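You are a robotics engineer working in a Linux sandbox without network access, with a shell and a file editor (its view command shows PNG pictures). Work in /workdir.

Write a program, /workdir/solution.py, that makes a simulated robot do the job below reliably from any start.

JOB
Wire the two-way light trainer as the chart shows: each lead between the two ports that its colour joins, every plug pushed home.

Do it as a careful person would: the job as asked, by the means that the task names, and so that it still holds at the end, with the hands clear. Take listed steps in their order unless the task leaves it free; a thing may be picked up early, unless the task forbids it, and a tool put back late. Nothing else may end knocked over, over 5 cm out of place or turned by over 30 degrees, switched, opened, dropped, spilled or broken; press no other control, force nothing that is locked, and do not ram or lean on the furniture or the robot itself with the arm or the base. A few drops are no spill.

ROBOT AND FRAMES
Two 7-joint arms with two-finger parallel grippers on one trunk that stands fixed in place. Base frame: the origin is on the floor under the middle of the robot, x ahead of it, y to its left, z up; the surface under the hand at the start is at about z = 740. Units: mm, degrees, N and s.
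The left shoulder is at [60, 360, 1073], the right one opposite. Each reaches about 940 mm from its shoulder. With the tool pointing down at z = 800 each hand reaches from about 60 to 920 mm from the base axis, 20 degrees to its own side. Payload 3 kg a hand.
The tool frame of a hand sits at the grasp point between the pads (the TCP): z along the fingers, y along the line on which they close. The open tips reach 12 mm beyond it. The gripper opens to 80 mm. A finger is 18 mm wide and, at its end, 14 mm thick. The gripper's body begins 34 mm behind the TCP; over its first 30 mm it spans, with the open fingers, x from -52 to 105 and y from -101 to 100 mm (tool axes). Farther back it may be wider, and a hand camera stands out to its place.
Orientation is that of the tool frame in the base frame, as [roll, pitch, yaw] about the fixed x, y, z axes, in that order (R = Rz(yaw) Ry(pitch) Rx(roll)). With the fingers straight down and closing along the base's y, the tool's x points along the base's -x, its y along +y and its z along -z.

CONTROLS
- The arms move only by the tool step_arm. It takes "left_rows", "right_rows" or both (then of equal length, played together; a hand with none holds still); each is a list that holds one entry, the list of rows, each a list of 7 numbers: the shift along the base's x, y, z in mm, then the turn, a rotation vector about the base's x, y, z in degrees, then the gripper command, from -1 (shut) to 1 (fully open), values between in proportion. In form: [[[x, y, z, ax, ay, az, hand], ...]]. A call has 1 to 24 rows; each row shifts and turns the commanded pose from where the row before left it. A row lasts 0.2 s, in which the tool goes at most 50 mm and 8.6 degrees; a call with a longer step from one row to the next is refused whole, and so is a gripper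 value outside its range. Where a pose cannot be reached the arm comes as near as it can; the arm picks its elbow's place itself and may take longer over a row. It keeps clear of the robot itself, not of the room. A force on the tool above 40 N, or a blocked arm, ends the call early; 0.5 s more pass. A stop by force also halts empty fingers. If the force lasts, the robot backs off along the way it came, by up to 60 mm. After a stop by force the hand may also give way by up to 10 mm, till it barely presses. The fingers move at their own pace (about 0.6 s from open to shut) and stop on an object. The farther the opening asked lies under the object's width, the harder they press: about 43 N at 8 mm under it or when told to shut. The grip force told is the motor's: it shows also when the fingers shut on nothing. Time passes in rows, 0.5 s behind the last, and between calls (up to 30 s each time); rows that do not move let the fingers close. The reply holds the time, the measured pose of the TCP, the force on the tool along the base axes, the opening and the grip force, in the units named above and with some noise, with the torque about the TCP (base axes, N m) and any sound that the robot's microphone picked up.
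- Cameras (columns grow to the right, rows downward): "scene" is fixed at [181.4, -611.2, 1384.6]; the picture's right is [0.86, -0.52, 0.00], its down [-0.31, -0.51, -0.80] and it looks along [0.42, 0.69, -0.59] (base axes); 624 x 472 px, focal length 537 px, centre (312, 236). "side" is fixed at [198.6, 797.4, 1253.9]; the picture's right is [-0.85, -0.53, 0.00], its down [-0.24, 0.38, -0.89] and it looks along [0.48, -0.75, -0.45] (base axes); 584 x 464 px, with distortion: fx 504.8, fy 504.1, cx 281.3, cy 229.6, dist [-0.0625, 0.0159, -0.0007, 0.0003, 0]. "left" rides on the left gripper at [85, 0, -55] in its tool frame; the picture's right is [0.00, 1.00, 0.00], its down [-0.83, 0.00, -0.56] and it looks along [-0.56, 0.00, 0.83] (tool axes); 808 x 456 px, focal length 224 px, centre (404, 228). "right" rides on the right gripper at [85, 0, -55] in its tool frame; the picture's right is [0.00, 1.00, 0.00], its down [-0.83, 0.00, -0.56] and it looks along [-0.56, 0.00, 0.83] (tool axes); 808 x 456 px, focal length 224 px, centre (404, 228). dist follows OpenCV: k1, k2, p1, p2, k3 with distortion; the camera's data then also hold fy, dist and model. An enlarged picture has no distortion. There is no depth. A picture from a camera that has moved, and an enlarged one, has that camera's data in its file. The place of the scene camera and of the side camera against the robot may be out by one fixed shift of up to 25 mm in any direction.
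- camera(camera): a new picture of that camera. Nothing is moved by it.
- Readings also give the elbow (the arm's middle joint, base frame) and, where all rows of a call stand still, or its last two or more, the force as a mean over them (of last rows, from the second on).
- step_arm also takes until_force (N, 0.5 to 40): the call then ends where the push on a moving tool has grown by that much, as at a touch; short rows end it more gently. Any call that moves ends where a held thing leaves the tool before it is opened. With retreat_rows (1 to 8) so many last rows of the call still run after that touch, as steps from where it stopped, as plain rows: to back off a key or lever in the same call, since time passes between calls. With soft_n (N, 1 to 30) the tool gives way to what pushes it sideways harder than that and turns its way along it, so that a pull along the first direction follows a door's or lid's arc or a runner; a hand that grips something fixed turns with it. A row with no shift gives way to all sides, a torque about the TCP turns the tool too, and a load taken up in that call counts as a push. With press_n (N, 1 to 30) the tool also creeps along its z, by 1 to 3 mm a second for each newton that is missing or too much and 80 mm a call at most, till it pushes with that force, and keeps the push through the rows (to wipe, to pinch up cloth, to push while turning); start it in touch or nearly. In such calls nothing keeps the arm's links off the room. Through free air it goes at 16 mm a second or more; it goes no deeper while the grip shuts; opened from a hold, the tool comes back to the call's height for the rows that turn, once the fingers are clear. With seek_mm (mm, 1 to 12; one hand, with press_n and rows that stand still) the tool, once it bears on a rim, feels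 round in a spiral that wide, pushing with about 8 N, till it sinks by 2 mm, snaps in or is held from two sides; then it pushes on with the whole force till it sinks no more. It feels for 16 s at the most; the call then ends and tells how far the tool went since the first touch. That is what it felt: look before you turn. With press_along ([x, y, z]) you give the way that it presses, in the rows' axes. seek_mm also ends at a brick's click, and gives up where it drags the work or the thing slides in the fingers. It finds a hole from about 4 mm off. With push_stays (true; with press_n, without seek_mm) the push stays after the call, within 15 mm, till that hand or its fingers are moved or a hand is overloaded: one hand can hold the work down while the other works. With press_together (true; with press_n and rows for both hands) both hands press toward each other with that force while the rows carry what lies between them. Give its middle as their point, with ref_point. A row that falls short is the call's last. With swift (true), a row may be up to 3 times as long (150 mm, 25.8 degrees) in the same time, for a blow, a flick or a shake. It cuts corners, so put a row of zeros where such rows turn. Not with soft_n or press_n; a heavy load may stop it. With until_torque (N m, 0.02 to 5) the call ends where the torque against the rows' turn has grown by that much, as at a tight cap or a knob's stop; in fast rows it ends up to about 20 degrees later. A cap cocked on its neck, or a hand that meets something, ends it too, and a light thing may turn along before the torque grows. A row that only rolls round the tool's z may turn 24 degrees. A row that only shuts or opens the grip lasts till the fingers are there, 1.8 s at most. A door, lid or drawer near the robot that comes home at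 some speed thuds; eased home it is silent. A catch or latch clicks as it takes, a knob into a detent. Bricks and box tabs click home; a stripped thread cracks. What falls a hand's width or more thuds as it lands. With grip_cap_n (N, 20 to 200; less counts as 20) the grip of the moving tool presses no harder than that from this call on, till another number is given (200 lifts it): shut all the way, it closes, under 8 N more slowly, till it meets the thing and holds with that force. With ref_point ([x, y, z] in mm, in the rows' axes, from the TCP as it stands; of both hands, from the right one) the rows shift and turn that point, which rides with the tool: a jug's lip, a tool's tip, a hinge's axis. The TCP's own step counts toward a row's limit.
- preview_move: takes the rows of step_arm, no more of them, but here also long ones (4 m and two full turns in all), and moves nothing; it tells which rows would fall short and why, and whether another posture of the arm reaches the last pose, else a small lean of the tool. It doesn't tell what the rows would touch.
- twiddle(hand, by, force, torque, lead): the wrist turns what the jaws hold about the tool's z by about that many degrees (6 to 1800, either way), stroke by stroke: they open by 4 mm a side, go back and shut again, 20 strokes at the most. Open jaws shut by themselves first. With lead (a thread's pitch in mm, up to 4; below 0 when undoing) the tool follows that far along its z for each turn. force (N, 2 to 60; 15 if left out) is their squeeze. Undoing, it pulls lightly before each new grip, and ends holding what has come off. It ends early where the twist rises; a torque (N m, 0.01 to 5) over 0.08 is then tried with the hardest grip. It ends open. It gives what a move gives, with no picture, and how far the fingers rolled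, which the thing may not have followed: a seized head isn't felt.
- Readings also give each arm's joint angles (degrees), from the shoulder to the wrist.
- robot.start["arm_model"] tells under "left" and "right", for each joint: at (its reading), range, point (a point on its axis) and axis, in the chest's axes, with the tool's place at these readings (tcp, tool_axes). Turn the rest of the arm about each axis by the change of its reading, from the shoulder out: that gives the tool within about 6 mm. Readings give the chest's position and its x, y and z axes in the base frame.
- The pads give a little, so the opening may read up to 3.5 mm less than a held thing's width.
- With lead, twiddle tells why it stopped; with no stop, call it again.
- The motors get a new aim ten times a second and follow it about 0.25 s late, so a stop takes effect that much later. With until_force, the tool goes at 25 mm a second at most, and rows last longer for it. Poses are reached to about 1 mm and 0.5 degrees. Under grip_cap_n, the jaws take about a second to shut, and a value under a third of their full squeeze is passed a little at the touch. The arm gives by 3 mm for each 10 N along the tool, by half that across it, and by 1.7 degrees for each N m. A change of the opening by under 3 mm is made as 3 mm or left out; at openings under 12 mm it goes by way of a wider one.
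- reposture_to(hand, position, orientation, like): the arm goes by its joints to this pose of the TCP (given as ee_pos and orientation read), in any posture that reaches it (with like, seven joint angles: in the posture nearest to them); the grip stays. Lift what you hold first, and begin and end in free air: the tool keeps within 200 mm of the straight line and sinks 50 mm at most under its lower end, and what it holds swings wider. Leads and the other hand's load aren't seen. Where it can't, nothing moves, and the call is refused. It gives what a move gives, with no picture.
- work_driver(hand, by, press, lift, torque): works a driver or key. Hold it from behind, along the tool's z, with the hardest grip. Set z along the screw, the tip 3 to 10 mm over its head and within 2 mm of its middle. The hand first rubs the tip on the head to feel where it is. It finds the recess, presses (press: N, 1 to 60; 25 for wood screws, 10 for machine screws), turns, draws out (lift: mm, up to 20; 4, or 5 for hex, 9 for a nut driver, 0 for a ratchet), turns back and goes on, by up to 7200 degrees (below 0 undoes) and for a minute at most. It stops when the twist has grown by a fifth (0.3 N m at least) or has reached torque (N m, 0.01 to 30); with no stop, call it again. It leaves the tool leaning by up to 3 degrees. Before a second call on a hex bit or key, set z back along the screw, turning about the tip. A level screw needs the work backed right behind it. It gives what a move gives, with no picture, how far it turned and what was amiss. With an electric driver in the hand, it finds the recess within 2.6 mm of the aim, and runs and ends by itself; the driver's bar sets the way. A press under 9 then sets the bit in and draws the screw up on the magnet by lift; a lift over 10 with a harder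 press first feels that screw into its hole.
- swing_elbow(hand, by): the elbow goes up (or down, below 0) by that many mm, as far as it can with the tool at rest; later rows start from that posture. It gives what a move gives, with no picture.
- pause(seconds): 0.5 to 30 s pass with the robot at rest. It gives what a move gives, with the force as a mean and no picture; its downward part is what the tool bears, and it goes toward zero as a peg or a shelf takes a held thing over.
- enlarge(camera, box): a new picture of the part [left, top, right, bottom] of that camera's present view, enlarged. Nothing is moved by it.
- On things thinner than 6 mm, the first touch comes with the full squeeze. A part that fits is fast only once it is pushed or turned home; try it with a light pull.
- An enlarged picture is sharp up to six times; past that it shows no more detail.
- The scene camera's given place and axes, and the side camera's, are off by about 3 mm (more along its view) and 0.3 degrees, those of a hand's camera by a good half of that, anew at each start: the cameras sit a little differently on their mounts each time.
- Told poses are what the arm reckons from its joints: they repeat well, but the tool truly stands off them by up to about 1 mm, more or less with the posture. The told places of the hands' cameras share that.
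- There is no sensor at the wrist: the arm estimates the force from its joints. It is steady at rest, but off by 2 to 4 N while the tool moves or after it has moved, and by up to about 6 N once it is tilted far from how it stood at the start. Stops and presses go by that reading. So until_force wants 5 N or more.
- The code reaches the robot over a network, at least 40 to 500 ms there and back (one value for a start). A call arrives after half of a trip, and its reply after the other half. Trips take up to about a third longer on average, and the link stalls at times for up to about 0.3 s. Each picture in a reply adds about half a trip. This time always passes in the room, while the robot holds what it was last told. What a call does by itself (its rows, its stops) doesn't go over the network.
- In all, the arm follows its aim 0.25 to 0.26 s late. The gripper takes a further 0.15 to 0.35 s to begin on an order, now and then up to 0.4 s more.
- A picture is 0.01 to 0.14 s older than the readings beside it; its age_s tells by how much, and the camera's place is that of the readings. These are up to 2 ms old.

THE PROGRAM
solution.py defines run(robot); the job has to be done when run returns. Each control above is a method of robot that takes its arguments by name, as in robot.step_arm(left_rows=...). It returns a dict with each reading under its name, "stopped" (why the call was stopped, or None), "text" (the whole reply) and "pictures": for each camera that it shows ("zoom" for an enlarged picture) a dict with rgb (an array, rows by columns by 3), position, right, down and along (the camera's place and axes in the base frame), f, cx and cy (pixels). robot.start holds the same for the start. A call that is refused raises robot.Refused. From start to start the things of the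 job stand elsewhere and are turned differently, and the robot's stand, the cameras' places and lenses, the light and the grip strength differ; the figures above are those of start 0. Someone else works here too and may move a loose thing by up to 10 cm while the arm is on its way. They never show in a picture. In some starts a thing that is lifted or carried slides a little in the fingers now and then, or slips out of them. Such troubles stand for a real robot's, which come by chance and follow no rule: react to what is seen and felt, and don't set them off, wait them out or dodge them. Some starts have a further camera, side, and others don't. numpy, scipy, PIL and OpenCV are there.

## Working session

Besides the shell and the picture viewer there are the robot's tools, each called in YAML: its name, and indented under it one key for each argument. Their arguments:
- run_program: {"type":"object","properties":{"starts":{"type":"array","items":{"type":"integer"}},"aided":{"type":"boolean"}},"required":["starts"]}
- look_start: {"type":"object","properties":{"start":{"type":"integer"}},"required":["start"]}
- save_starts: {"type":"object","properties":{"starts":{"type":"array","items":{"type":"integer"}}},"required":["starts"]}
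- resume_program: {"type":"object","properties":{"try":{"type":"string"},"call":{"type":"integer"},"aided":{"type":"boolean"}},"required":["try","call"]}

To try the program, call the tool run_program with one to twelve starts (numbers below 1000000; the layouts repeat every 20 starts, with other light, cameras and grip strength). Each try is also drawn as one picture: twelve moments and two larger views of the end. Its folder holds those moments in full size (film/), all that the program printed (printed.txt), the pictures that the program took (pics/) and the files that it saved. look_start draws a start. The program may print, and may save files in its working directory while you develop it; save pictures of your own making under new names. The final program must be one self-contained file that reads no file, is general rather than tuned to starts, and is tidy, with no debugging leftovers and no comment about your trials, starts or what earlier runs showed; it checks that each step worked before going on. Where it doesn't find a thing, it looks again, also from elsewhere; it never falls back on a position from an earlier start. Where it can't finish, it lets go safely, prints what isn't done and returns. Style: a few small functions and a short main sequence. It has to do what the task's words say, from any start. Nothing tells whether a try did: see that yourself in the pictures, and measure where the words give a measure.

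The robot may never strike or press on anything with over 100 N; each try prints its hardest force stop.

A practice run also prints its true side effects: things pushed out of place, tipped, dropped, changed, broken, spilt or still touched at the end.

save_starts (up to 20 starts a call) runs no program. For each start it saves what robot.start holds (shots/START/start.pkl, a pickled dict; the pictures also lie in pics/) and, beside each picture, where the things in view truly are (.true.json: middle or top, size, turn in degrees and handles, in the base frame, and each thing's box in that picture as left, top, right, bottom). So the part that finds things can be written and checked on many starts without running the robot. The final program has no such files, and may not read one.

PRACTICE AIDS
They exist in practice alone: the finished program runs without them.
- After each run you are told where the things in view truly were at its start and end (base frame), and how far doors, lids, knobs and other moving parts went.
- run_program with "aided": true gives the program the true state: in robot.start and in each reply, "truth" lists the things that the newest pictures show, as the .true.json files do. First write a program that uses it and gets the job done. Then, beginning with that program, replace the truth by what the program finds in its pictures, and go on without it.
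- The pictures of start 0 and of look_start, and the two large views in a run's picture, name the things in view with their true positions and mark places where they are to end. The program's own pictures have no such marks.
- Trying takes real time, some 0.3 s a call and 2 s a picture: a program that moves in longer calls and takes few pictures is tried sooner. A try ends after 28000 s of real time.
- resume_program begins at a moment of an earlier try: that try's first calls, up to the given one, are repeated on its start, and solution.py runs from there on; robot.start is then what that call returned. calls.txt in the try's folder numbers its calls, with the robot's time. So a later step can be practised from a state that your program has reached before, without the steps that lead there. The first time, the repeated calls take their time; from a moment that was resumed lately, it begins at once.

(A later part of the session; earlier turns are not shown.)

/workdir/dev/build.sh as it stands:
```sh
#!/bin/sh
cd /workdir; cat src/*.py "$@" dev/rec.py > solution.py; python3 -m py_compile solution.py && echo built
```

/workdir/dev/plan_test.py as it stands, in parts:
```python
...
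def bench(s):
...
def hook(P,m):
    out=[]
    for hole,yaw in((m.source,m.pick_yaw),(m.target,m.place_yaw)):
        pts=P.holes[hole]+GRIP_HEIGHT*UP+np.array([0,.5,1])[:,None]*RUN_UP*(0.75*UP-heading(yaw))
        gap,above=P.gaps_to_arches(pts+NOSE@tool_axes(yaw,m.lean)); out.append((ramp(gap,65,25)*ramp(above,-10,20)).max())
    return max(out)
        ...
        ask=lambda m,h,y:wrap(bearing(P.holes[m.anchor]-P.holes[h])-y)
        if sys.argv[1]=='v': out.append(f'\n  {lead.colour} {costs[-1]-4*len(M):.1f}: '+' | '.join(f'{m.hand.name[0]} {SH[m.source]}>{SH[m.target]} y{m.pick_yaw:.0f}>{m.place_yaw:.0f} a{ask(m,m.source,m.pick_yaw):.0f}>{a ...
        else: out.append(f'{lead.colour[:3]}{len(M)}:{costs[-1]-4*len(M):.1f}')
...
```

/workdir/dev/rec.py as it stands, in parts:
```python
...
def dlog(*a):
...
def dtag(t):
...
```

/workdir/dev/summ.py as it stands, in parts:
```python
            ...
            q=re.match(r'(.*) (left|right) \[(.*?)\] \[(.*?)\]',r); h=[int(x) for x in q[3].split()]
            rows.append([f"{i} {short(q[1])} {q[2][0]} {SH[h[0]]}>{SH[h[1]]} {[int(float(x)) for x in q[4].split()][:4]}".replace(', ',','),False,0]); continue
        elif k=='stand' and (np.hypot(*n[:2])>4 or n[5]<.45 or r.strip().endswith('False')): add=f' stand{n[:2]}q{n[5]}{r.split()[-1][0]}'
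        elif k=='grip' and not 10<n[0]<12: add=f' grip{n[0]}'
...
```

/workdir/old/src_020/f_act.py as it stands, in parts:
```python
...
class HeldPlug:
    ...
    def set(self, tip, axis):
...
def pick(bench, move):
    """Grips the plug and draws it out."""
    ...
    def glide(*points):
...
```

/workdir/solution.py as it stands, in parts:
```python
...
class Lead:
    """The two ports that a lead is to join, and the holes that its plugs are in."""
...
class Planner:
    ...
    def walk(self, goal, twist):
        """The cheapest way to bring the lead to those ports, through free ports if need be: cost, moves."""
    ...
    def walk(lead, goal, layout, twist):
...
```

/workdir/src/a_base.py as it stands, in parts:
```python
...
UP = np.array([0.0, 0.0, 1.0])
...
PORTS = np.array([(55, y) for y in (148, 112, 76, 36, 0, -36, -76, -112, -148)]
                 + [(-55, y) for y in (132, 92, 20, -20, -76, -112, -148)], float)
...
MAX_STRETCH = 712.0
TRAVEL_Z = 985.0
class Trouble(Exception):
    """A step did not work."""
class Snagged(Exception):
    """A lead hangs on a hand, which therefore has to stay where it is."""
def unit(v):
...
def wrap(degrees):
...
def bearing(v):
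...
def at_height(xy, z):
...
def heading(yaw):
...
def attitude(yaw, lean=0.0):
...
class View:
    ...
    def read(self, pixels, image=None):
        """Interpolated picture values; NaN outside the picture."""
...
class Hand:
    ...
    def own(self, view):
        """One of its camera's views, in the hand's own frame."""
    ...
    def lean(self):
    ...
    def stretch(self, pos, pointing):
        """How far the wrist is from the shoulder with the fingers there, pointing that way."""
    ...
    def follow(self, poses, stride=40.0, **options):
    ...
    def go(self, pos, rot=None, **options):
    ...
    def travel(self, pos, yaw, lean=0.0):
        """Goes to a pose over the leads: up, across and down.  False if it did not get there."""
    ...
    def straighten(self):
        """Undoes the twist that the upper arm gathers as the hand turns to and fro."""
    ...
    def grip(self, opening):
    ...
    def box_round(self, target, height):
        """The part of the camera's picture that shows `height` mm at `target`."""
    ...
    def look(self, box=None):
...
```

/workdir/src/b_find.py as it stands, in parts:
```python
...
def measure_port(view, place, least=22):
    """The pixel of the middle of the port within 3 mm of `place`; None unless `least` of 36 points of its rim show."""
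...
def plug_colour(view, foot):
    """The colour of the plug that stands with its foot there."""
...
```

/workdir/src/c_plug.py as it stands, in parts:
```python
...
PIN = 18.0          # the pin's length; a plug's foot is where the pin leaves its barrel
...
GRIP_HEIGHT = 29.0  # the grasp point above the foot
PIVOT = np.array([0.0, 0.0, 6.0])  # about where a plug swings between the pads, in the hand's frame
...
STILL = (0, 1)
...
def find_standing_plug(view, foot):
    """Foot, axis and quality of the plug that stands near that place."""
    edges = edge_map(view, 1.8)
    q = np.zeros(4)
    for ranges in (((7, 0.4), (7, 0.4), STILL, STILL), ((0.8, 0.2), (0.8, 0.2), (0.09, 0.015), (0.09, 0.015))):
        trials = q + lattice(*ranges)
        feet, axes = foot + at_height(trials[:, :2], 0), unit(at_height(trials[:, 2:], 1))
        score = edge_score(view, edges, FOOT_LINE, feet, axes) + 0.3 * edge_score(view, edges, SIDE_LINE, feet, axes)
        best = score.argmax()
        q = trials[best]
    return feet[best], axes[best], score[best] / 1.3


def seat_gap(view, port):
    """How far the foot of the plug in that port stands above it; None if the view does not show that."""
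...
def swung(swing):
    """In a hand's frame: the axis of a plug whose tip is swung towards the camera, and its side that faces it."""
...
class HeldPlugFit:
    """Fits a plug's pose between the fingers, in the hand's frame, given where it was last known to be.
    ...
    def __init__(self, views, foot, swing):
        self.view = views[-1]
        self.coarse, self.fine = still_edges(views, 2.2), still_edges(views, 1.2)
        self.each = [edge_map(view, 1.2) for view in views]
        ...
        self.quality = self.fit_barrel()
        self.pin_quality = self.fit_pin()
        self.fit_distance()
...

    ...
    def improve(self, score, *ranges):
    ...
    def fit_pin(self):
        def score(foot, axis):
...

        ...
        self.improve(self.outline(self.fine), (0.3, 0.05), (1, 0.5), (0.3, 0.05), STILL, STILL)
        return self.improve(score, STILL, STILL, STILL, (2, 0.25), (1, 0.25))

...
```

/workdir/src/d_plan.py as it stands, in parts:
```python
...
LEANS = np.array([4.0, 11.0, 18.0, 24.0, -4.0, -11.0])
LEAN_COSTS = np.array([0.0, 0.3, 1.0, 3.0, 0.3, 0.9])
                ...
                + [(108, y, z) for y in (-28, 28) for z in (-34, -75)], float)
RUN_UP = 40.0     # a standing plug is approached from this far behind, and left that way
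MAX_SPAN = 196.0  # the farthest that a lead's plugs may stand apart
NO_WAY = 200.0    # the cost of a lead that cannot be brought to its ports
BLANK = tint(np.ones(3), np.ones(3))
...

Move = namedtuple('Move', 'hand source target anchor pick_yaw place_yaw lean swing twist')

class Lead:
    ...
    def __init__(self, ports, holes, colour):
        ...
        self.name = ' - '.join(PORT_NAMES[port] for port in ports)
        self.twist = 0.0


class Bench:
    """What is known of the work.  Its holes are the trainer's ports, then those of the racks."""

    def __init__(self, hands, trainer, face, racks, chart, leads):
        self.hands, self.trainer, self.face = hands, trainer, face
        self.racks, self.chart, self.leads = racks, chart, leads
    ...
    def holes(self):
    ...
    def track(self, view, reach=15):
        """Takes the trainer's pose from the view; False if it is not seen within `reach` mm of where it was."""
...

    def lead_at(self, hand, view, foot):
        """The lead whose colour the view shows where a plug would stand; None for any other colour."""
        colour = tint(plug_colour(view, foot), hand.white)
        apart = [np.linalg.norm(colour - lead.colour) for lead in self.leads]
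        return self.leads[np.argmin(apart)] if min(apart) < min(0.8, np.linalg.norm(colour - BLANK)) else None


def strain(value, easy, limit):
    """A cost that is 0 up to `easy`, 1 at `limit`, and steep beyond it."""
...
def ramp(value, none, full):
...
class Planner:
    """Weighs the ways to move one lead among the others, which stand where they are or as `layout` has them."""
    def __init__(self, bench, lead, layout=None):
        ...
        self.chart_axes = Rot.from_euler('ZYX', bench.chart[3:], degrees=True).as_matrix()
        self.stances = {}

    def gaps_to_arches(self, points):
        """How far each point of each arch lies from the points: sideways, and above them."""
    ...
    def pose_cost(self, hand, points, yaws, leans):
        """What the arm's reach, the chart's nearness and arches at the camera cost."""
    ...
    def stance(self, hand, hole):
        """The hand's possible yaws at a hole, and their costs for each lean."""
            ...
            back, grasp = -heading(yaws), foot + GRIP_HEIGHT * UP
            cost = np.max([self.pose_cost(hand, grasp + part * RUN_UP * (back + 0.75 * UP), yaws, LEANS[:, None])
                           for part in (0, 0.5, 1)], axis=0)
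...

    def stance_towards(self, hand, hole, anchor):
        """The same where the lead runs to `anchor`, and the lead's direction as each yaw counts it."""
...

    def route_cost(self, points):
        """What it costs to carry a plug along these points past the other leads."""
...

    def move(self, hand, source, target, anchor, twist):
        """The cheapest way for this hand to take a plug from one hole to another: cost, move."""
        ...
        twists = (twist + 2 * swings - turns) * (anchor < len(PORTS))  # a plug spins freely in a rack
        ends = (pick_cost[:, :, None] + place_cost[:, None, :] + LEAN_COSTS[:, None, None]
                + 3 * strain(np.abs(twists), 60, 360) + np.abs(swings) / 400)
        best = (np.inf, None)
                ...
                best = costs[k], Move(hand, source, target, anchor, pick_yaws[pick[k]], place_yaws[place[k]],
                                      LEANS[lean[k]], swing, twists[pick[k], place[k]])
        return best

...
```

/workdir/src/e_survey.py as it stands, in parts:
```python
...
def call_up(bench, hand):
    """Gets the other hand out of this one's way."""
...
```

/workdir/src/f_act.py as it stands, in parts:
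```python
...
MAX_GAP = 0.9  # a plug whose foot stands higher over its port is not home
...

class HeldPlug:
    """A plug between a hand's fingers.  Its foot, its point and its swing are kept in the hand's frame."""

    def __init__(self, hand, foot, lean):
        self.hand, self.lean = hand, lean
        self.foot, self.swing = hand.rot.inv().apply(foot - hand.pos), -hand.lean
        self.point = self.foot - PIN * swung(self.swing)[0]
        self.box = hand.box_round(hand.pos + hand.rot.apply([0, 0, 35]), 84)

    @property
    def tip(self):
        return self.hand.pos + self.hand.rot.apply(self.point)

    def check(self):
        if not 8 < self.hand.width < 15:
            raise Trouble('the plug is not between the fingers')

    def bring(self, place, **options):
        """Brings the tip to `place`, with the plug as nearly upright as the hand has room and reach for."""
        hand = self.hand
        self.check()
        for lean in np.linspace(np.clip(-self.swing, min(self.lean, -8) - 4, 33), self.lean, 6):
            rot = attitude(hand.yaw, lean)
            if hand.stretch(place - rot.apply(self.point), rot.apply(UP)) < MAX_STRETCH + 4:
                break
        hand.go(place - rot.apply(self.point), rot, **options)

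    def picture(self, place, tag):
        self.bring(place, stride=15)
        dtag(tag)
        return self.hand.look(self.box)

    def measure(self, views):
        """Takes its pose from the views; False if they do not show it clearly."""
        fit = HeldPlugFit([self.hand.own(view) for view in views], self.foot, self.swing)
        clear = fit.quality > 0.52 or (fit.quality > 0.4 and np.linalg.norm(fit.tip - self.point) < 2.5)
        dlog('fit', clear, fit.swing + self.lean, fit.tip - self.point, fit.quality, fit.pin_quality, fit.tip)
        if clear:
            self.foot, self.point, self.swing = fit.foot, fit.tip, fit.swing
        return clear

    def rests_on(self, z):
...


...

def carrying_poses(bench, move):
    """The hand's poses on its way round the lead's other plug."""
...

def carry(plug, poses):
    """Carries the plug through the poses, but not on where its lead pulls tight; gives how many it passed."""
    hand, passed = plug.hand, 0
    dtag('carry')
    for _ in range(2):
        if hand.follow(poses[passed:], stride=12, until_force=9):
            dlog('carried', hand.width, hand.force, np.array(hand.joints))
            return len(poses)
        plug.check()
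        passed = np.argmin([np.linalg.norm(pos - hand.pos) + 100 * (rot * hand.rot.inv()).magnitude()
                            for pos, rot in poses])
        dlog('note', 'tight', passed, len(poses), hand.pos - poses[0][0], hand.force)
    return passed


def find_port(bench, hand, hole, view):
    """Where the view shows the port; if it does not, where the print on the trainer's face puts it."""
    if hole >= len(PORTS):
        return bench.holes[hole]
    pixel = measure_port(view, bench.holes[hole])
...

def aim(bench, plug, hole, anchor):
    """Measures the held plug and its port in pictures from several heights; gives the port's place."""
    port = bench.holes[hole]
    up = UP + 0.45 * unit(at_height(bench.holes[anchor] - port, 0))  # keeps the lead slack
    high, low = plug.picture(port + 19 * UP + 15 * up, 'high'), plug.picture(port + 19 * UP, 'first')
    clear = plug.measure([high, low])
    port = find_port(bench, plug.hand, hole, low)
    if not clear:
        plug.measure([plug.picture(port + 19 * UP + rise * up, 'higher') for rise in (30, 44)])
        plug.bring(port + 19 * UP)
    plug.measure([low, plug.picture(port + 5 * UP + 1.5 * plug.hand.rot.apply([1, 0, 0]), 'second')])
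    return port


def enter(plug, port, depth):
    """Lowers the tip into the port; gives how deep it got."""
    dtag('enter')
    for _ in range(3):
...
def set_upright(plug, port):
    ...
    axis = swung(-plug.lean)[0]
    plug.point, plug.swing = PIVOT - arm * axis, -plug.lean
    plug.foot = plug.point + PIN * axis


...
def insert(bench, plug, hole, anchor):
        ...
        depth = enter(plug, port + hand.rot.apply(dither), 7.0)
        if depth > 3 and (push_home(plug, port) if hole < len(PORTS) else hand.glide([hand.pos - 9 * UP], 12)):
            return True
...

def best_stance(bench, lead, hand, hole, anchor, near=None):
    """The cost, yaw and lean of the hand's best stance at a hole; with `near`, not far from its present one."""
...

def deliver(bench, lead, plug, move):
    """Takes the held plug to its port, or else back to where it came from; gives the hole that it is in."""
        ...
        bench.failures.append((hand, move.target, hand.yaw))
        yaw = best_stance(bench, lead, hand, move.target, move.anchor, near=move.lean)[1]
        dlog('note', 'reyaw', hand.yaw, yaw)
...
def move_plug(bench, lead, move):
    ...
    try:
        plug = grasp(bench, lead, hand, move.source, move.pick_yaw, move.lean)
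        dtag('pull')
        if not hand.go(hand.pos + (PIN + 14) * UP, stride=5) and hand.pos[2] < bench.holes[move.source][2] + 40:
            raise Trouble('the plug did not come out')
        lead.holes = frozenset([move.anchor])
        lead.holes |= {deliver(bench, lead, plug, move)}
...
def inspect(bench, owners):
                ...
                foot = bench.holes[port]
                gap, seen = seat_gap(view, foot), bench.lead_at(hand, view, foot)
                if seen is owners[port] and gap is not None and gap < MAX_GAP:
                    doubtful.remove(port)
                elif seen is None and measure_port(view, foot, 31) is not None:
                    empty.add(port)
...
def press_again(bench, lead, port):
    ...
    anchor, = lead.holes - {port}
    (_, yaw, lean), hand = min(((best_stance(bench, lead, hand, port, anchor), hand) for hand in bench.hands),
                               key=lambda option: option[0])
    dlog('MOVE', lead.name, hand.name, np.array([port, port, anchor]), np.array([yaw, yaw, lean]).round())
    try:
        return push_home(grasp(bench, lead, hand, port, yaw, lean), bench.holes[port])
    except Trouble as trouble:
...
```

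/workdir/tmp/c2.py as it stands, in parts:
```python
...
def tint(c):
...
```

```bash
cd /workdir && python3 - <<'E'
import re
p='src/d_plan.py'; s=open(p).read()
s=s.replace("""RUN_UP = 40.0     # a standing plug is approached from this far behind, and left that way
MAX_SPAN = 196.0  # the farthest that a lead's plugs may stand apart
""","""RUN_UPS = np.array([40.0, 60.0, 80.0])  # from how far behind the hand comes to a plug, pushing its arch ahead
MAX_SPAN = 202.0  # the farthest that a lead's plugs may stand apart
""")
s=s.replace("pick_yaw place_yaw lean swing twist')","pick_yaw place_yaw lean swing twist run_up')")
s=s.replace('''    def lead_at(self, hand, view, foot):
        """The lead whose colour the view shows where a plug would stand; None for any other colour."""
        colour = tint(plug_colour(view, foot), hand.white)
        apart = [np.linalg.norm(colour - lead.colour) for lead in self.leads]
        return self.leads[np.argmin(apart)] if min(apart) < min(0.8, np.linalg.norm(colour - BLANK)) else None

''','')
s=s.replace('''        self.twist = 0.0

''','''        self.twist = 0.0

    def shows(self, hand, view, foot):
        """Whether the hand's view has the lead's colour where a plug would stand."""
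        colour = tint(plug_colour(view, foot), hand.white)
        return np.linalg.norm(colour - self.colour) < min(0.85, np.linalg.norm(colour - BLANK))

''')
s=s.replace("grasp + part * RUN_UP * (back + 0.75 * UP)","grasp + part * RUN_UPS[0] * (back + 0.75 * UP)")
s=s.replace('''    def route_cost(self''','''    def run_ups(self, hand, hole, anchor):
        """For each lean and yaw, the cost of the best run-up to a plug, and its length.  A tall arch wants a long one."""
        if (hand, hole) not in self.lanes:
            yaws, costs = self.stance(hand, hole)[0], []
            for length in RUN_UPS:
                start = self.holes[hole] + (GRIP_HEIGHT + 30) * UP - length * heading(yaws)
                crossing = ramp(self.gaps_to_arches(start)[0].min(axis=-1), 35, 5).sum(axis=-1)
                costs.append(self.pose_cost(hand, start, yaws, LEANS[:, None]) + crossing)
            self.lanes[hand, hole] = np.maximum.accumulate(costs) - costs[0]
        tall = ramp(np.linalg.norm((self.holes[anchor] - self.holes[hole])[:2]), 185, 135) * (anchor < len(PORTS))
        costs = self.lanes[hand, hole] + np.reshape(tall * np.array([5, 2, 0.8]) + RUN_UPS / 400, (-1, 1, 1))
        return costs.min(axis=0), RUN_UPS[costs.argmin(axis=0)]

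    def route_cost(self''')
s=s.replace("        self.stances = {}\n","        self.stances, self.lanes = {}, {}\n")
s=s.replace("""        ends = (pick_cost[:, :, None] + place_cost[:, None, :] + LEAN_COSTS[:, None, None]
                + 3 * strain(np.abs(twists), 60, 360) + np.abs(swings) / 400)""","""        lane_cost, run_ups = self.run_ups(hand, source, anchor)
        ends = ((pick_cost + lane_cost)[:, :, None] + place_cost[:, None, :] + LEAN_COSTS[:, None, None]
                + 4 * strain(np.abs(twists), 60, 330) + np.abs(swings) / 400)""")
s=s.replace("LEANS[lean[k]], swing, twists[pick[k], place[k]])","LEANS[lean[k]], swing, twists[pick[k], place[k]], run_ups[lean[k], pick[k]])")
open(p,'w').write(s)
p='dev/plan_test.py'; s=open(p).read()
s=s.replace("*RUN_UP*","*40*").replace("t{m.twist:.0f} h","t{m.twist:.0f} R{m.run_up:.0f}/{np.linalg.norm((P.holes[m.anchor]-P.holes[m.source])[:2]):.0f} h")
open(p,'w').write(s)
E
export OMP_NUM_THREADS=1; (python3 dev/plan_test.py v 10 15 > tmp/p1.txt &  python3 dev/plan_test.py v 1 12 > tmp/p2.txt; wait); cut -c1-240 tmp/p1.txt; grep -h "^[0-9]\|yellow\|brown" tmp/p2.txt
```

```text
10 18 [117.8 112. ] 42s hook 0.1 
  blue 5.3: r r>D1 y99>-65 a-9>-44 l4 s-199 t-0 R40/130 h0.0 | r r>LN y41>214 a30>8 l18 s150 t128 R40/185 h0.0 
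  green 5.7: l r>SE y-98>-216 a8>-21 l4 s-148 t-0 R40/130 h0.0 | l r>LE y-86>66 a29>20 l4 s144 t135 R80/178 h0.0 
  blue 1.2: l D1>SN y33>-58 a8>-36 l4 s-136 t-52 R80/157 h0.0 
  black 4.9: l r>FO y-98>46 a8>6 l4 s142 t0 R40/130 h0.0 | l r>D1 y-97>-231 a-31>-43 l4 s-146 t-159 R80/161 h0.0 | r FO>U1 y-54>194 a-40>-19 l4 s270 t133 R80/168 h0.0 
  yellow 5.3: r r>U2 y75>-60 a15>4 l-4 s-146 t-0 R40/130 h0.1 | r r>D2 y97>-44 a27>40 l4 s-128 t-116 R80/158 h0.0 
  purple 6.5: r r>UC y99>213 a-9>60 l4 s184 t0 R40/130 h0.0 | r r>LL y86>221 a8>45 l11 s172 t209 R80/96 h0.0 
  brown 3.4: l r>SL y-98>41 a8>7 l4 s138 t0 R40/130 h0.0 | l r>FI y-96>37 a-36>-33 l4 s136 t138 R80/106 h0.0 
  orange 3.7: r r>DC y99>-47 a-9>-27 l4 s-163 t-0 R40/130 h0.0 | r r>MO y135>-73 a-29>-21 l4 s-201 t-193 R80/108 h0.0 
  red 4.1: l r>FO y-98>58 a8>61 l4 s209 t0 R40/130 h0.0 | l r>MI y-88>40 a27>46 l4 s147 t165 R80/146 h0.0
15 19 [125.6 120.7] 43s hook 0.1 
  blue 3.4: r r>D1 y81>-85 a9>-35 l4 s-210 t-0 R40/130 h0.0 | r r>LN y24>210 a37>23 l11 s172 t158 R80/163 h0.0 
  green 5.4: l r>FO y-103>63 a13>19 l4 s172 t0 R40/130 h0.0 | l r>SE y-79>-173 a-19>-8 l11 s-83 t-72 R80/163 h0.0 | r FO>LE y-11>111 a10>-14 l4 s98 t2 R80/111 h0.0 
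  blue 1.5: l D1>SN y29>-63 a23>-21 l-4 s-136 t-21 R80/157 h0.0 
  yellow 3.0: r r>U2 y83>-41 a7>-21 l4 s-153 t-0 R40/130 h0.0 | r r>D2 y93>-16 a24>23 l4 s-110 t-112 R80/133 h0.0 
  black 10.6: l r>FO y-102>51 a12>5 l4 s146 t0 R40/130 h0.0 | l r>D1 y-197>53 a73>44 l4 s221 t191 R40/195 h0.1 | r FO>U1 y229>141 a48>45 l4 s-90 t99 R80/168 h0.0 
  purple 8.3: r r>UC y95>196 a-5>55 l4 s161 t0 R40/130 h0.0 | r r>LL y106>-48 a-35>-36 l4 s-154 t-155 R80/88 h0.0 
  orange 3.3: r r>DC y94>-43 a-4>-50 l4 s-183 t-0 R40/130 h0.0 | r r>MO y119>-68 a-32>-15 l4 s-170 t-153 R80/70 h0.0 
  red 3.8: l r>FO y-92>63 a2>48 l4 s201 t0 R40/130 h0.0 | l r>MI y-105>58 a36>38 l4 s166 t168 R80/173 h0.0 
  brown 5.2: l r>SL y-102>-0 a12>46 l4 s136 t0 R40/130 h0.0 | l r>FI y-100>54 a-35>-39 l4 s149 t146 R80/130 h0.0
1 19 [142.3 139.8] 53s hook 1.0 
  brown 3.4: l r>SL y-88>-14 a-2>44 l4 s120 t0 R40/130 h0.0 | l r>FI y-147>38 a-4>-37 l4 s152 t119 R80/152 h0.0 
  yellow 25.6: r r>UC y85>-11 a5>-20 l4 s-121 t-0 R40/130 h0.0 | r r>D2 y49>-61 a100>36 l-11 s-173 t-237 R40/195 h1.0 | r UC>U2 y181>125 a-26>48 l4 s18 t-145 R80/116 h0.0 
12 19 [162.4 156.5] 50s hook 0.1 
  yellow 14.7: r r>U2 y35>6 a55>-52 l-11 s-137 t-0 R40/130 h0.1 | r r>D2 y165>-39 a-31>35 l24 s-138 t-71 R40/147 h0.0 
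  brown 29.0: l r>SL y-42>37 a-48>15 l-11 s142 t0 R40/130 h0.0 | l r>FI y-195>-15 a66>19 l24 s132 t85 R40/132 h0.0 
```

```bash
cd /workdir && python3 - <<'E'
p='src/d_plan.py'; s=open(p).read()
a=s.index("    def run_ups("); b=s.index("    def route_cost(")
s=s[:a]+'''    def run_ups(self, hand, hole, anchor):
        """For each lean and yaw, the cost and length of the best run-up.  A tall arch wants a long one."""
        yaws, line = self.stance(hand, hole)[0], (self.holes[anchor] - self.holes[hole])[:2]
        if (hand, hole) not in self.lanes:
            starts = self.holes[hole] + (GRIP_HEIGHT + 30) * UP - RUN_UPS[:, None, None] * heading(yaws)
            crossing = ramp(self.gaps_to_arches(starts)[0].min(axis=-1), 35, 5).sum(axis=-1)
            costs = self.pose_cost(hand, starts[:, None], yaws, LEANS[:, None]) + crossing[:, None]
            self.lanes[hand, hole] = np.maximum.accumulate(costs) - costs[0]
        unruly = 1 if anchor < len(PORTS) else ramp(np.abs(wrap(bearing(line) - yaws)), 20, 50)
        costs = self.lanes[hand, hole] + RUN_UPS[:, None, None] / 400
        costs = costs + RUN_UP_RISKS[:, None, None] * unruly * ramp(np.linalg.norm(line), 185, 135)
        return costs.min(axis=0), RUN_UPS[costs.argmin(axis=0)]

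'''+s[b:]
s=s.replace("MAX_SPAN = 202.0","RUN_UP_RISKS = np.array([5.0, 2.0, 0.8])\nMAX_SPAN = 202.0")
open(p,'w').write(s)

p='src/f_act.py'; s=open(p).read()
a=s.index("class HeldPlug:"); b=s.index("def carrying_poses")
s=s[:a]+'''class HeldPlug:
    """A plug between a hand's fingers.  Its foot, its point and its swing are kept in the hand's frame."""

    def __init__(self, hand, foot, lean):
        self.hand, self.lean = hand, lean
        self.take(foot)

    def take(self, foot):
        """Shuts the fingers on the upright plug whose foot is there."""
        hand = self.hand
        hand.grip(0)
        dlog('grip', hand.width, hand.force)
        self.foot, self.swing = hand.rot.inv().apply(foot - hand.pos), -hand.lean
        if not 8.5 < hand.width < 14:
            raise Trouble('the fingers did not shut on the plug')

    @property
    def point(self):
        return self.foot - PIN * swung(self.swing)[0]

    @property
    def tip(self):
        return self.hand.pos + self.hand.rot.apply(self.point)

    @property
    def slide(self):
        """How far it has slid out of the fingers."""
        return -self.foot @ swung(self.swing)[0] - GRIP_HEIGHT

    @property
    def box(self):
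        return self.hand.box_round(self.hand.pos + self.hand.rot.apply([0, 0, 35 + max(self.slide - 6, 0)]), 84)

    def slid_off(self):
        """True once, when the fingers have slid off the barrel and hold the plug by its neck."""
        if self.hand.width < 1:
            raise Trouble('the plug slipped out of the fingers')
        if self.hand.width > 8 or self.slide > 11:
            return False
        self.foot = -(GRIP_HEIGHT + 18) * swung(self.swing)[0]
        dlog('note', 'slid', self.hand.width)
        return True

    def bring(self, place, **options):
        """Brings the tip to `place`, with the plug as nearly upright as the hand has room and reach for."""
        hand = self.hand
        self.slid_off()
        for lean in np.linspace(np.clip(-self.swing, min(self.lean, -8) - 4, 33), self.lean, 6):
            rot = attitude(hand.yaw, lean)
            if hand.stretch(place - rot.apply(self.point), rot.apply(UP)) < MAX_STRETCH + 4:
                break
        hand.go(place - rot.apply(self.point), rot, **options)

    def pictures(self, *places):
        box, views = self.box, []
        for place in places:
            self.bring(place, stride=15)
            views.append(self.hand.look(box))
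        return views

    def measure(self, views):
        """Takes its pose from the views; False if they do not show it clearly."""
        fit = HeldPlugFit([self.hand.own(view) for view in views], self.foot, self.swing)
        clear = fit.quality > 0.52 or (fit.quality > 0.4 and np.linalg.norm(fit.tip - self.point) < 2.5)
        dlog('fit', clear, fit.swing + self.lean, fit.tip - self.point, fit.quality, self.slide, fit.tip)
        if clear:
            self.foot, self.swing = fit.foot, fit.swing
        return clear

    def rests_on(self, z):
        """Corrects its distance from the camera, knowing that the tip rests on the level z."""
        sight = self.point - self.hand.eye.origin
        self.foot = self.foot + sight * (z - self.tip[2]) / self.hand.rot.apply(sight)[2]


def grasp(bench, lead, hand, hole, yaw, lean, run_up):
    """Grips the lead's plug that stands in that hole.  The hand comes from behind and bends the arch away."""
    def path(*offsets):
        return [foot + (GRIP_HEIGHT + rise) * UP - behind * heading(yaw) for behind, rise in offsets]

    call_up(bench, hand)
    foot, hand.opening = bench.holes[hole], 26.0
    start, ready = path((run_up, 32), (40, 32))
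    dtag('pre')
    hand.travel(at_height(start, TRAVEL_Z), yaw, lean)
    hand.straighten()
    if not hand.travel(start, yaw, lean) or (run_up > 40 and not hand.glide([ready], 16)):
        raise Trouble('the hand did not get to the plug')
    if hole < len(PORTS):
        found = bench.track(hand.look())
        foot = bench.holes[hole]
    else:
        view = hand.look(hand.box_round(foot + 15 * UP, 70))
        seen, quality = find_standing_plug(view, foot)
        dlog('stand', seen - foot, quality, lead.shows(hand, view, seen))
        found, foot = quality > 0.35 and lead.shows(hand, view, seen), (seen + foot) / 2
    if not found and not any(failed == hole for _, failed, _ in bench.failures):
        raise Trouble('the plug was not seen where it was')
    dtag('grasp')
    way = path((30, 30), (16, 22), (6, 11), (0, 0))
    hand.glide(way, 20)
    dtag('open'); hand.look()
    if np.linalg.norm(hand.pos - way[-1]) > 4:
        raise Trouble('the fingers did not get down to the plug')
    return HeldPlug(hand, foot, lean)


def pull(plug):
    """Draws a plug out of its hole and makes sure that it has come along."""
    hand, start = plug.hand, plug.hand.pos
    dtag('pull')
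    out = hand.go(start + (PIN + 14) * UP, stride=5) or hand.pos[2] > start[2] + 11
    if out and plug.slid_off():
        dtag('slid')
        out = plug.measure(plug.pictures(plug.tip + 16 * UP, plug.tip + 28 * UP))
        if not out:
            hand.glide([start + 20 * UP], 8)
    if not out:
        raise Trouble('the plug did not come out')


'''+s[b:]

a=s.index("def carry(plug"); b=s.index("def find_port")
s=s[:a]+'''def carry(plug, poses):
    """Carries the plug through the poses, but not on where its lead pulls tight; gives how many it passed."""
    hand, passed = plug.hand, 0
    dtag('carry')
    for _ in range(3):
        plug.slid_off()
        lift = max(plug.slide - 4, 0) * UP
        if hand.follow([(pos + lift, rot) for pos, rot in poses[passed:]], stride=12, until_force=9):
            dlog('carried', hand.width, hand.force, np.array(hand.joints))
            return len(poses)
        passed = np.argmin([np.linalg.norm(pos + lift - hand.pos) + 100 * (rot * hand.rot.inv()).magnitude()
                            for pos, rot in poses])
        dlog('note', 'tight', passed, len(poses), hand.pos - poses[0][0], hand.force)
        if hand.force[2] < -9:
            break
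    return passed


'''+s[b:]

a=s.index("def aim("); b=s.index("def enter(")
s=s[:a]+'''def aim(bench, plug, hole, anchor):
    """Measures the held plug and its port in pictures from several heights; gives the port's place."""
    over = bench.holes[hole] + 19 * UP
    up = UP + 0.45 * unit(at_height(bench.holes[anchor] - over, 0))  # keeps the lead slack
    plug.slid_off()
    dtag('first')
    views = plug.pictures(over + 15 * up, over)
    clear = plug.measure(views)
    port = find_port(bench, plug.hand, hole, views[-1])
    dtag('higher')
    if not clear and not plug.measure(plug.pictures(over + 44 * up, over + 30 * up)):
        plug.measure(plug.pictures(over + 8 * up, port + 8 * UP))
    plug.bring(port + 8 * UP, stride=15)
    return port


'''+s[b:]
s=s.replace('''    plug.point, plug.swing = PIVOT - arm * axis, -plug.lean
    plug.foot = plug.point + PIN * axis
''','''    plug.foot, plug.swing = PIVOT - (arm - PIN) * axis, -plug.lean


def regrip(plug, port):
    """Stands an entered plug that has slid in the fingers in its port, and grips it lower down."""
    hand = plug.hand
    plug.bring(port - 11 * UP, stride=2.5, until_force=6)
    foot = at_height(port, plug.tip[2] + PIN)
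    dtag('regrip'); dlog('note', 'regrip', plug.slide, foot[2] - port[2])
    hand.grip(20.0)
    hand.follow([(foot + GRIP_HEIGHT * UP, attitude(hand.yaw, plug.lean))], stride=5)
    plug.take(foot)
''')
s=s.replace('''        if depth > 3 and (push_home''','''        if depth > 3 and plug.slide > 7:
            regrip(plug, port)
        if depth > 3 and (push_home''')

a=s.index("def best_stance"); b=s.index("def deliver")
s=s[:a]+'''def other_yaw(bench, lead, move):
    """The best yaw at the move's port that is not far from the hand's present one."""
    yaws, cost, _ = Planner(bench, lead).stance_towards(move.hand, move.target, move.anchor)
    return yaws[(cost[LEANS == move.lean] + strain(np.abs(yaws - move.hand.yaw), 30, 60)).argmin()]


def withdraw(bench, hand):
    """Lets go and rises clear of the leads, feeling for any that has caught on a finger or the camera."""
    def rise(z, force):
        return hand.glide([at_height(hand.pos, z)], max(force + min(hand.force[2] + 3, 0), 5))

    dtag('release')
    hand.grip(24.0)
    hand.go(hand.pos + 4 * UP)
    if hand.pos[2] < bench.trainer[2] + 60 and not rise(bench.trainer[2] + 62, 7):
        hand.go(hand.pos - 8 * UP)
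    low, back, left = hand.pos, -heading(hand.yaw), heading(hand.yaw + 90)
    ways = (RUN_UPS[0] * back, 0 * back, -45 * back, RUN_UPS[-1] * back, 50 * left, -50 * left)
    for force, shift in itertools.product((7, 9, 14), ways):
        hand.glide([low + shift, low + shift + 6 * UP], force + 2)
        if hand.force[2] > -force and rise(TRAVEL_Z - 45, force):
            return
        dlog('note', 'caught', hand.pos - low, hand.force); dtag('caught'); hand.look()
        hand.go(at_height(hand.pos, min(low[2], hand.pos[2])), stride=10)
    raise Snagged('a lead hangs on the %s hand' % hand.name)


'''+s[b:]
s=s.replace("yaw = best_stance(bench, lead, hand, move.target, move.anchor, near=move.lean)[1]","yaw = other_yaw(bench, lead, move)")
s=s.replace('''move.pick_yaw, move.lean)
        dtag('pull')
        if not hand.go(hand.pos + (PIN + 14) * UP, stride=5) and hand.pos[2] < bench.holes[move.source][2] + 40:
            raise Trouble('the plug did not come out')
''','''move.pick_yaw, move.lean, move.run_up)
        pull(plug)
''')
s=s.replace('''                gap, seen = seat_gap(view, foot), bench.lead_at(hand, view, foot)
                if seen is owners[port] and gap is not None and gap < MAX_GAP:
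                    doubtful.remove(port)
                elif seen is None and measure_port(view, foot, 31) is not None:''','''                gap, seen = seat_gap(view, foot), owners[port].shows(hand, view, foot)
                if seen and gap is not None and gap < MAX_GAP:
                    doubtful.remove(port)
                elif not seen and measure_port(view, foot, 31) is not None:''')
s=s.replace('''    (_, yaw, lean), hand = min(((best_stance(bench, lead, hand, port, anchor), hand) for hand in bench.hands),
                               key=lambda option: option[0])
''','''    hand, yaw, lean, run_up = Planner(bench, lead).best_stance(port, anchor)
''').replace("grasp(bench, lead, hand, port, yaw, lean)","grasp(bench, lead, hand, port, yaw, lean, run_up)")
open(p,'w').write(s)

p='src/d_plan.py'; s=open(p).read()
s=s.replace('''    def route_cost(''','''    def best_stance(self, hole, anchor):
        """The best hand, yaw, lean and run-up for gripping the plug in a hole."""
        options = []
        for hand in self.hands:
            yaws, cost, _ = self.stance_towards(hand, hole, anchor)
            lane_cost, run_ups = self.run_ups(hand, hole, anchor)
            cost = cost + lane_cost + LEAN_COSTS[:, None]
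            lean, yaw = np.unravel_index(cost.argmin(), cost.shape)
            options.append((cost.min(), hand, yaws[yaw], LEANS[lean], run_ups[lean, yaw]))
        return min(options, key=lambda option: option[0])[1:]

    def route_cost(''')
open(p,'w').write(s)
p='src/c_plug.py'; s=open(p).read()
s=s.replace('"""Foot, axis and quality of the plug that stands near that place."""','"""The foot of the plug that stands near that place, and how clearly it shows."""').replace("return feet[best], axes[best], score[best] / 1.3","return feet[best], score[best] / 1.3")
s=s.replace("self.pin_quality = self.fit_pin()","self.fit_pin()").replace("        return self.improve(score, STILL, STILL, STILL, (2, 0.25), (1, 0.25))","        self.improve(score, STILL, STILL, STILL, (2, 0.25), (1, 0.25))")
open(p,'w').write(s)
E
grep -n "fit.tip\|self.tip" src/c_plug.py; sed -n '/def set_upright/,/def regrip/p' src/f_act.py
```

```text
122:        self.tip, self.swing = self.foot - PIN * axis, self.best[3]
def set_upright(plug, port):
    """Swings a plug that has turned between the pads back again, with its tip pressed into the port's mouth."""
    hand = plug.hand
    enter(plug, port, 2.0)
    tip, lean, tilt = plug.tip, hand.lean, plug.swing + hand.lean
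    arm = np.linalg.norm(plug.point - PIVOT)
    poses = []
    for part in np.linspace(0.2, 1, 5):
        rot, rest = attitude(hand.yaw, lean + part * (plug.lean - lean)), np.radians((1 - part) * tilt)
        poses.append((tip + arm * (np.cos(rest) * UP + np.sin(rest) * heading(hand.yaw)) - rot.apply(PIVOT), rot))
    dtag('upright')
    hand.press(poses, 7)
    dlog('note', 'upright', tilt, lean, hand.force)
    hand.go(hand.pos + 22 * UP, stride=6)
    axis = swung(-plug.lean)[0]
    plug.foot, plug.swing = PIVOT - (arm - PIN) * axis, -plug.lean


def regrip(plug, port):
```

```bash
cd /workdir && python3 - <<'E'
p='src/f_act.py'; s=open(p).read()
s=s.replace("self.foot, self.swing = hand.rot.inv().apply(foot - hand.pos), -hand.lean\n        if not 8.5","self.foot, self.swing, self.by_neck = hand.rot.inv().apply(foot - hand.pos), -hand.lean, False\n        if not 8.5")
s=s.replace("""        if self.hand.width > 8 or self.slide > 11:
            return False
        self.foot = -(GRIP_HEIGHT + 18) * swung(self.swing)[0]
""","""        if self.hand.width > 8 or self.by_neck:
            return False
        self.foot, self.by_neck = -(GRIP_HEIGHT + 18) * swung(self.swing)[0], True
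""")
s=s.replace("        if hand.force[2] < -9:\n","        if np.linalg.norm(hand.force) > 9:\n")
s=s.replace("if depth > 3 and plug.slide > 7:","if depth > 3 and (plug.by_neck or plug.slide > 7):")
open(p,'w').write(s)
p='dev/summ.py'; s=open(p).read()
s=s.replace("[:4]}\".replace","[:6]}\".replace").replace("(np.hypot(*n[:2])>4 or n[5]<.45 or r.strip().endswith('False')): add=f' stand{n[:2]}q{n[5]}{r.split()[-1][0]}'","(np.hypot(*n[:2])>4 or n[3]<.45 or r.strip().endswith('False')): add=f' stand{n[:2]}q{n[3]}{r.split()[-1][0]}'")
open(p,'w').write(s)
E
cat > dev/fake.py <<'E'
# smoke test: names only
import sys,ast,builtins
t=ast.parse(open('/workdir/solution.py').read()); D=set(dir(builtins))
for n in ast.walk(t):
    if isinstance(n,(ast.FunctionDef,ast.ClassDef)): D.add(n.name)
    elif isinstance(n,ast.Name) and isinstance(n.ctx,ast.Store): D.add(n.id)
    elif isinstance(n,ast.arg): D.add(n.arg)
    elif isinstance(n,ast.alias): D.add((n.asname or n.name).split('.')[0])
    elif isinstance(n,ast.ExceptHandler) and n.name: D.add(n.name)
print('undefined',{n.id for n in ast.walk(t) if isinstance(n,ast.Name) and n.id not in D})
A={n.attr for n in ast.walk(t) if isinstance(n,ast.Attribute) and isinstance(n.ctx,ast.Store)}|D
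print('attrs',{n.attr for n in ast.walk(t) if isinstance(n,ast.Attribute) and isinstance(n.value,ast.Name) and n.value.id in('plug','hand','bench','lead','self','view','fit') and n.attr not in A})
U={n.id for n in ast.walk(t) if isinstance(n,ast.Name) and isinstance(n.ctx,ast.Load)}|{n.attr for n in ast.walk(t) if isinstance(n,ast.Attribute) and isinstance(n.ctx,ast.Load)}
print('unused',{n.name for n in ast.walk(t) if isinstance(n,(ast.FunctionDef,ast.ClassDef)) and n.name not in U and n.name[0]!='_'}|{x.id for n in t.body if isinstance(n,ast.Assign) for x in n.targets if isinstance(x,ast.Name) and x.id not in U})
E
dev/build.sh; python3 dev/fake.py; OMP_NUM_THREADS=1 python3 dev/plan_test.py q 8
```

```text
built
undefined set()
attrs {'fun'}
unused {'BARREL'}
8 18 [119.2 113.4] 45s hook 0.1 blu2:5.6 gre2:7.5 blu1:1.1 bla3:5.2 yel2:5.5 pur2:6.1 bro2:3.2 red2:3.1 ora2:4.2
```

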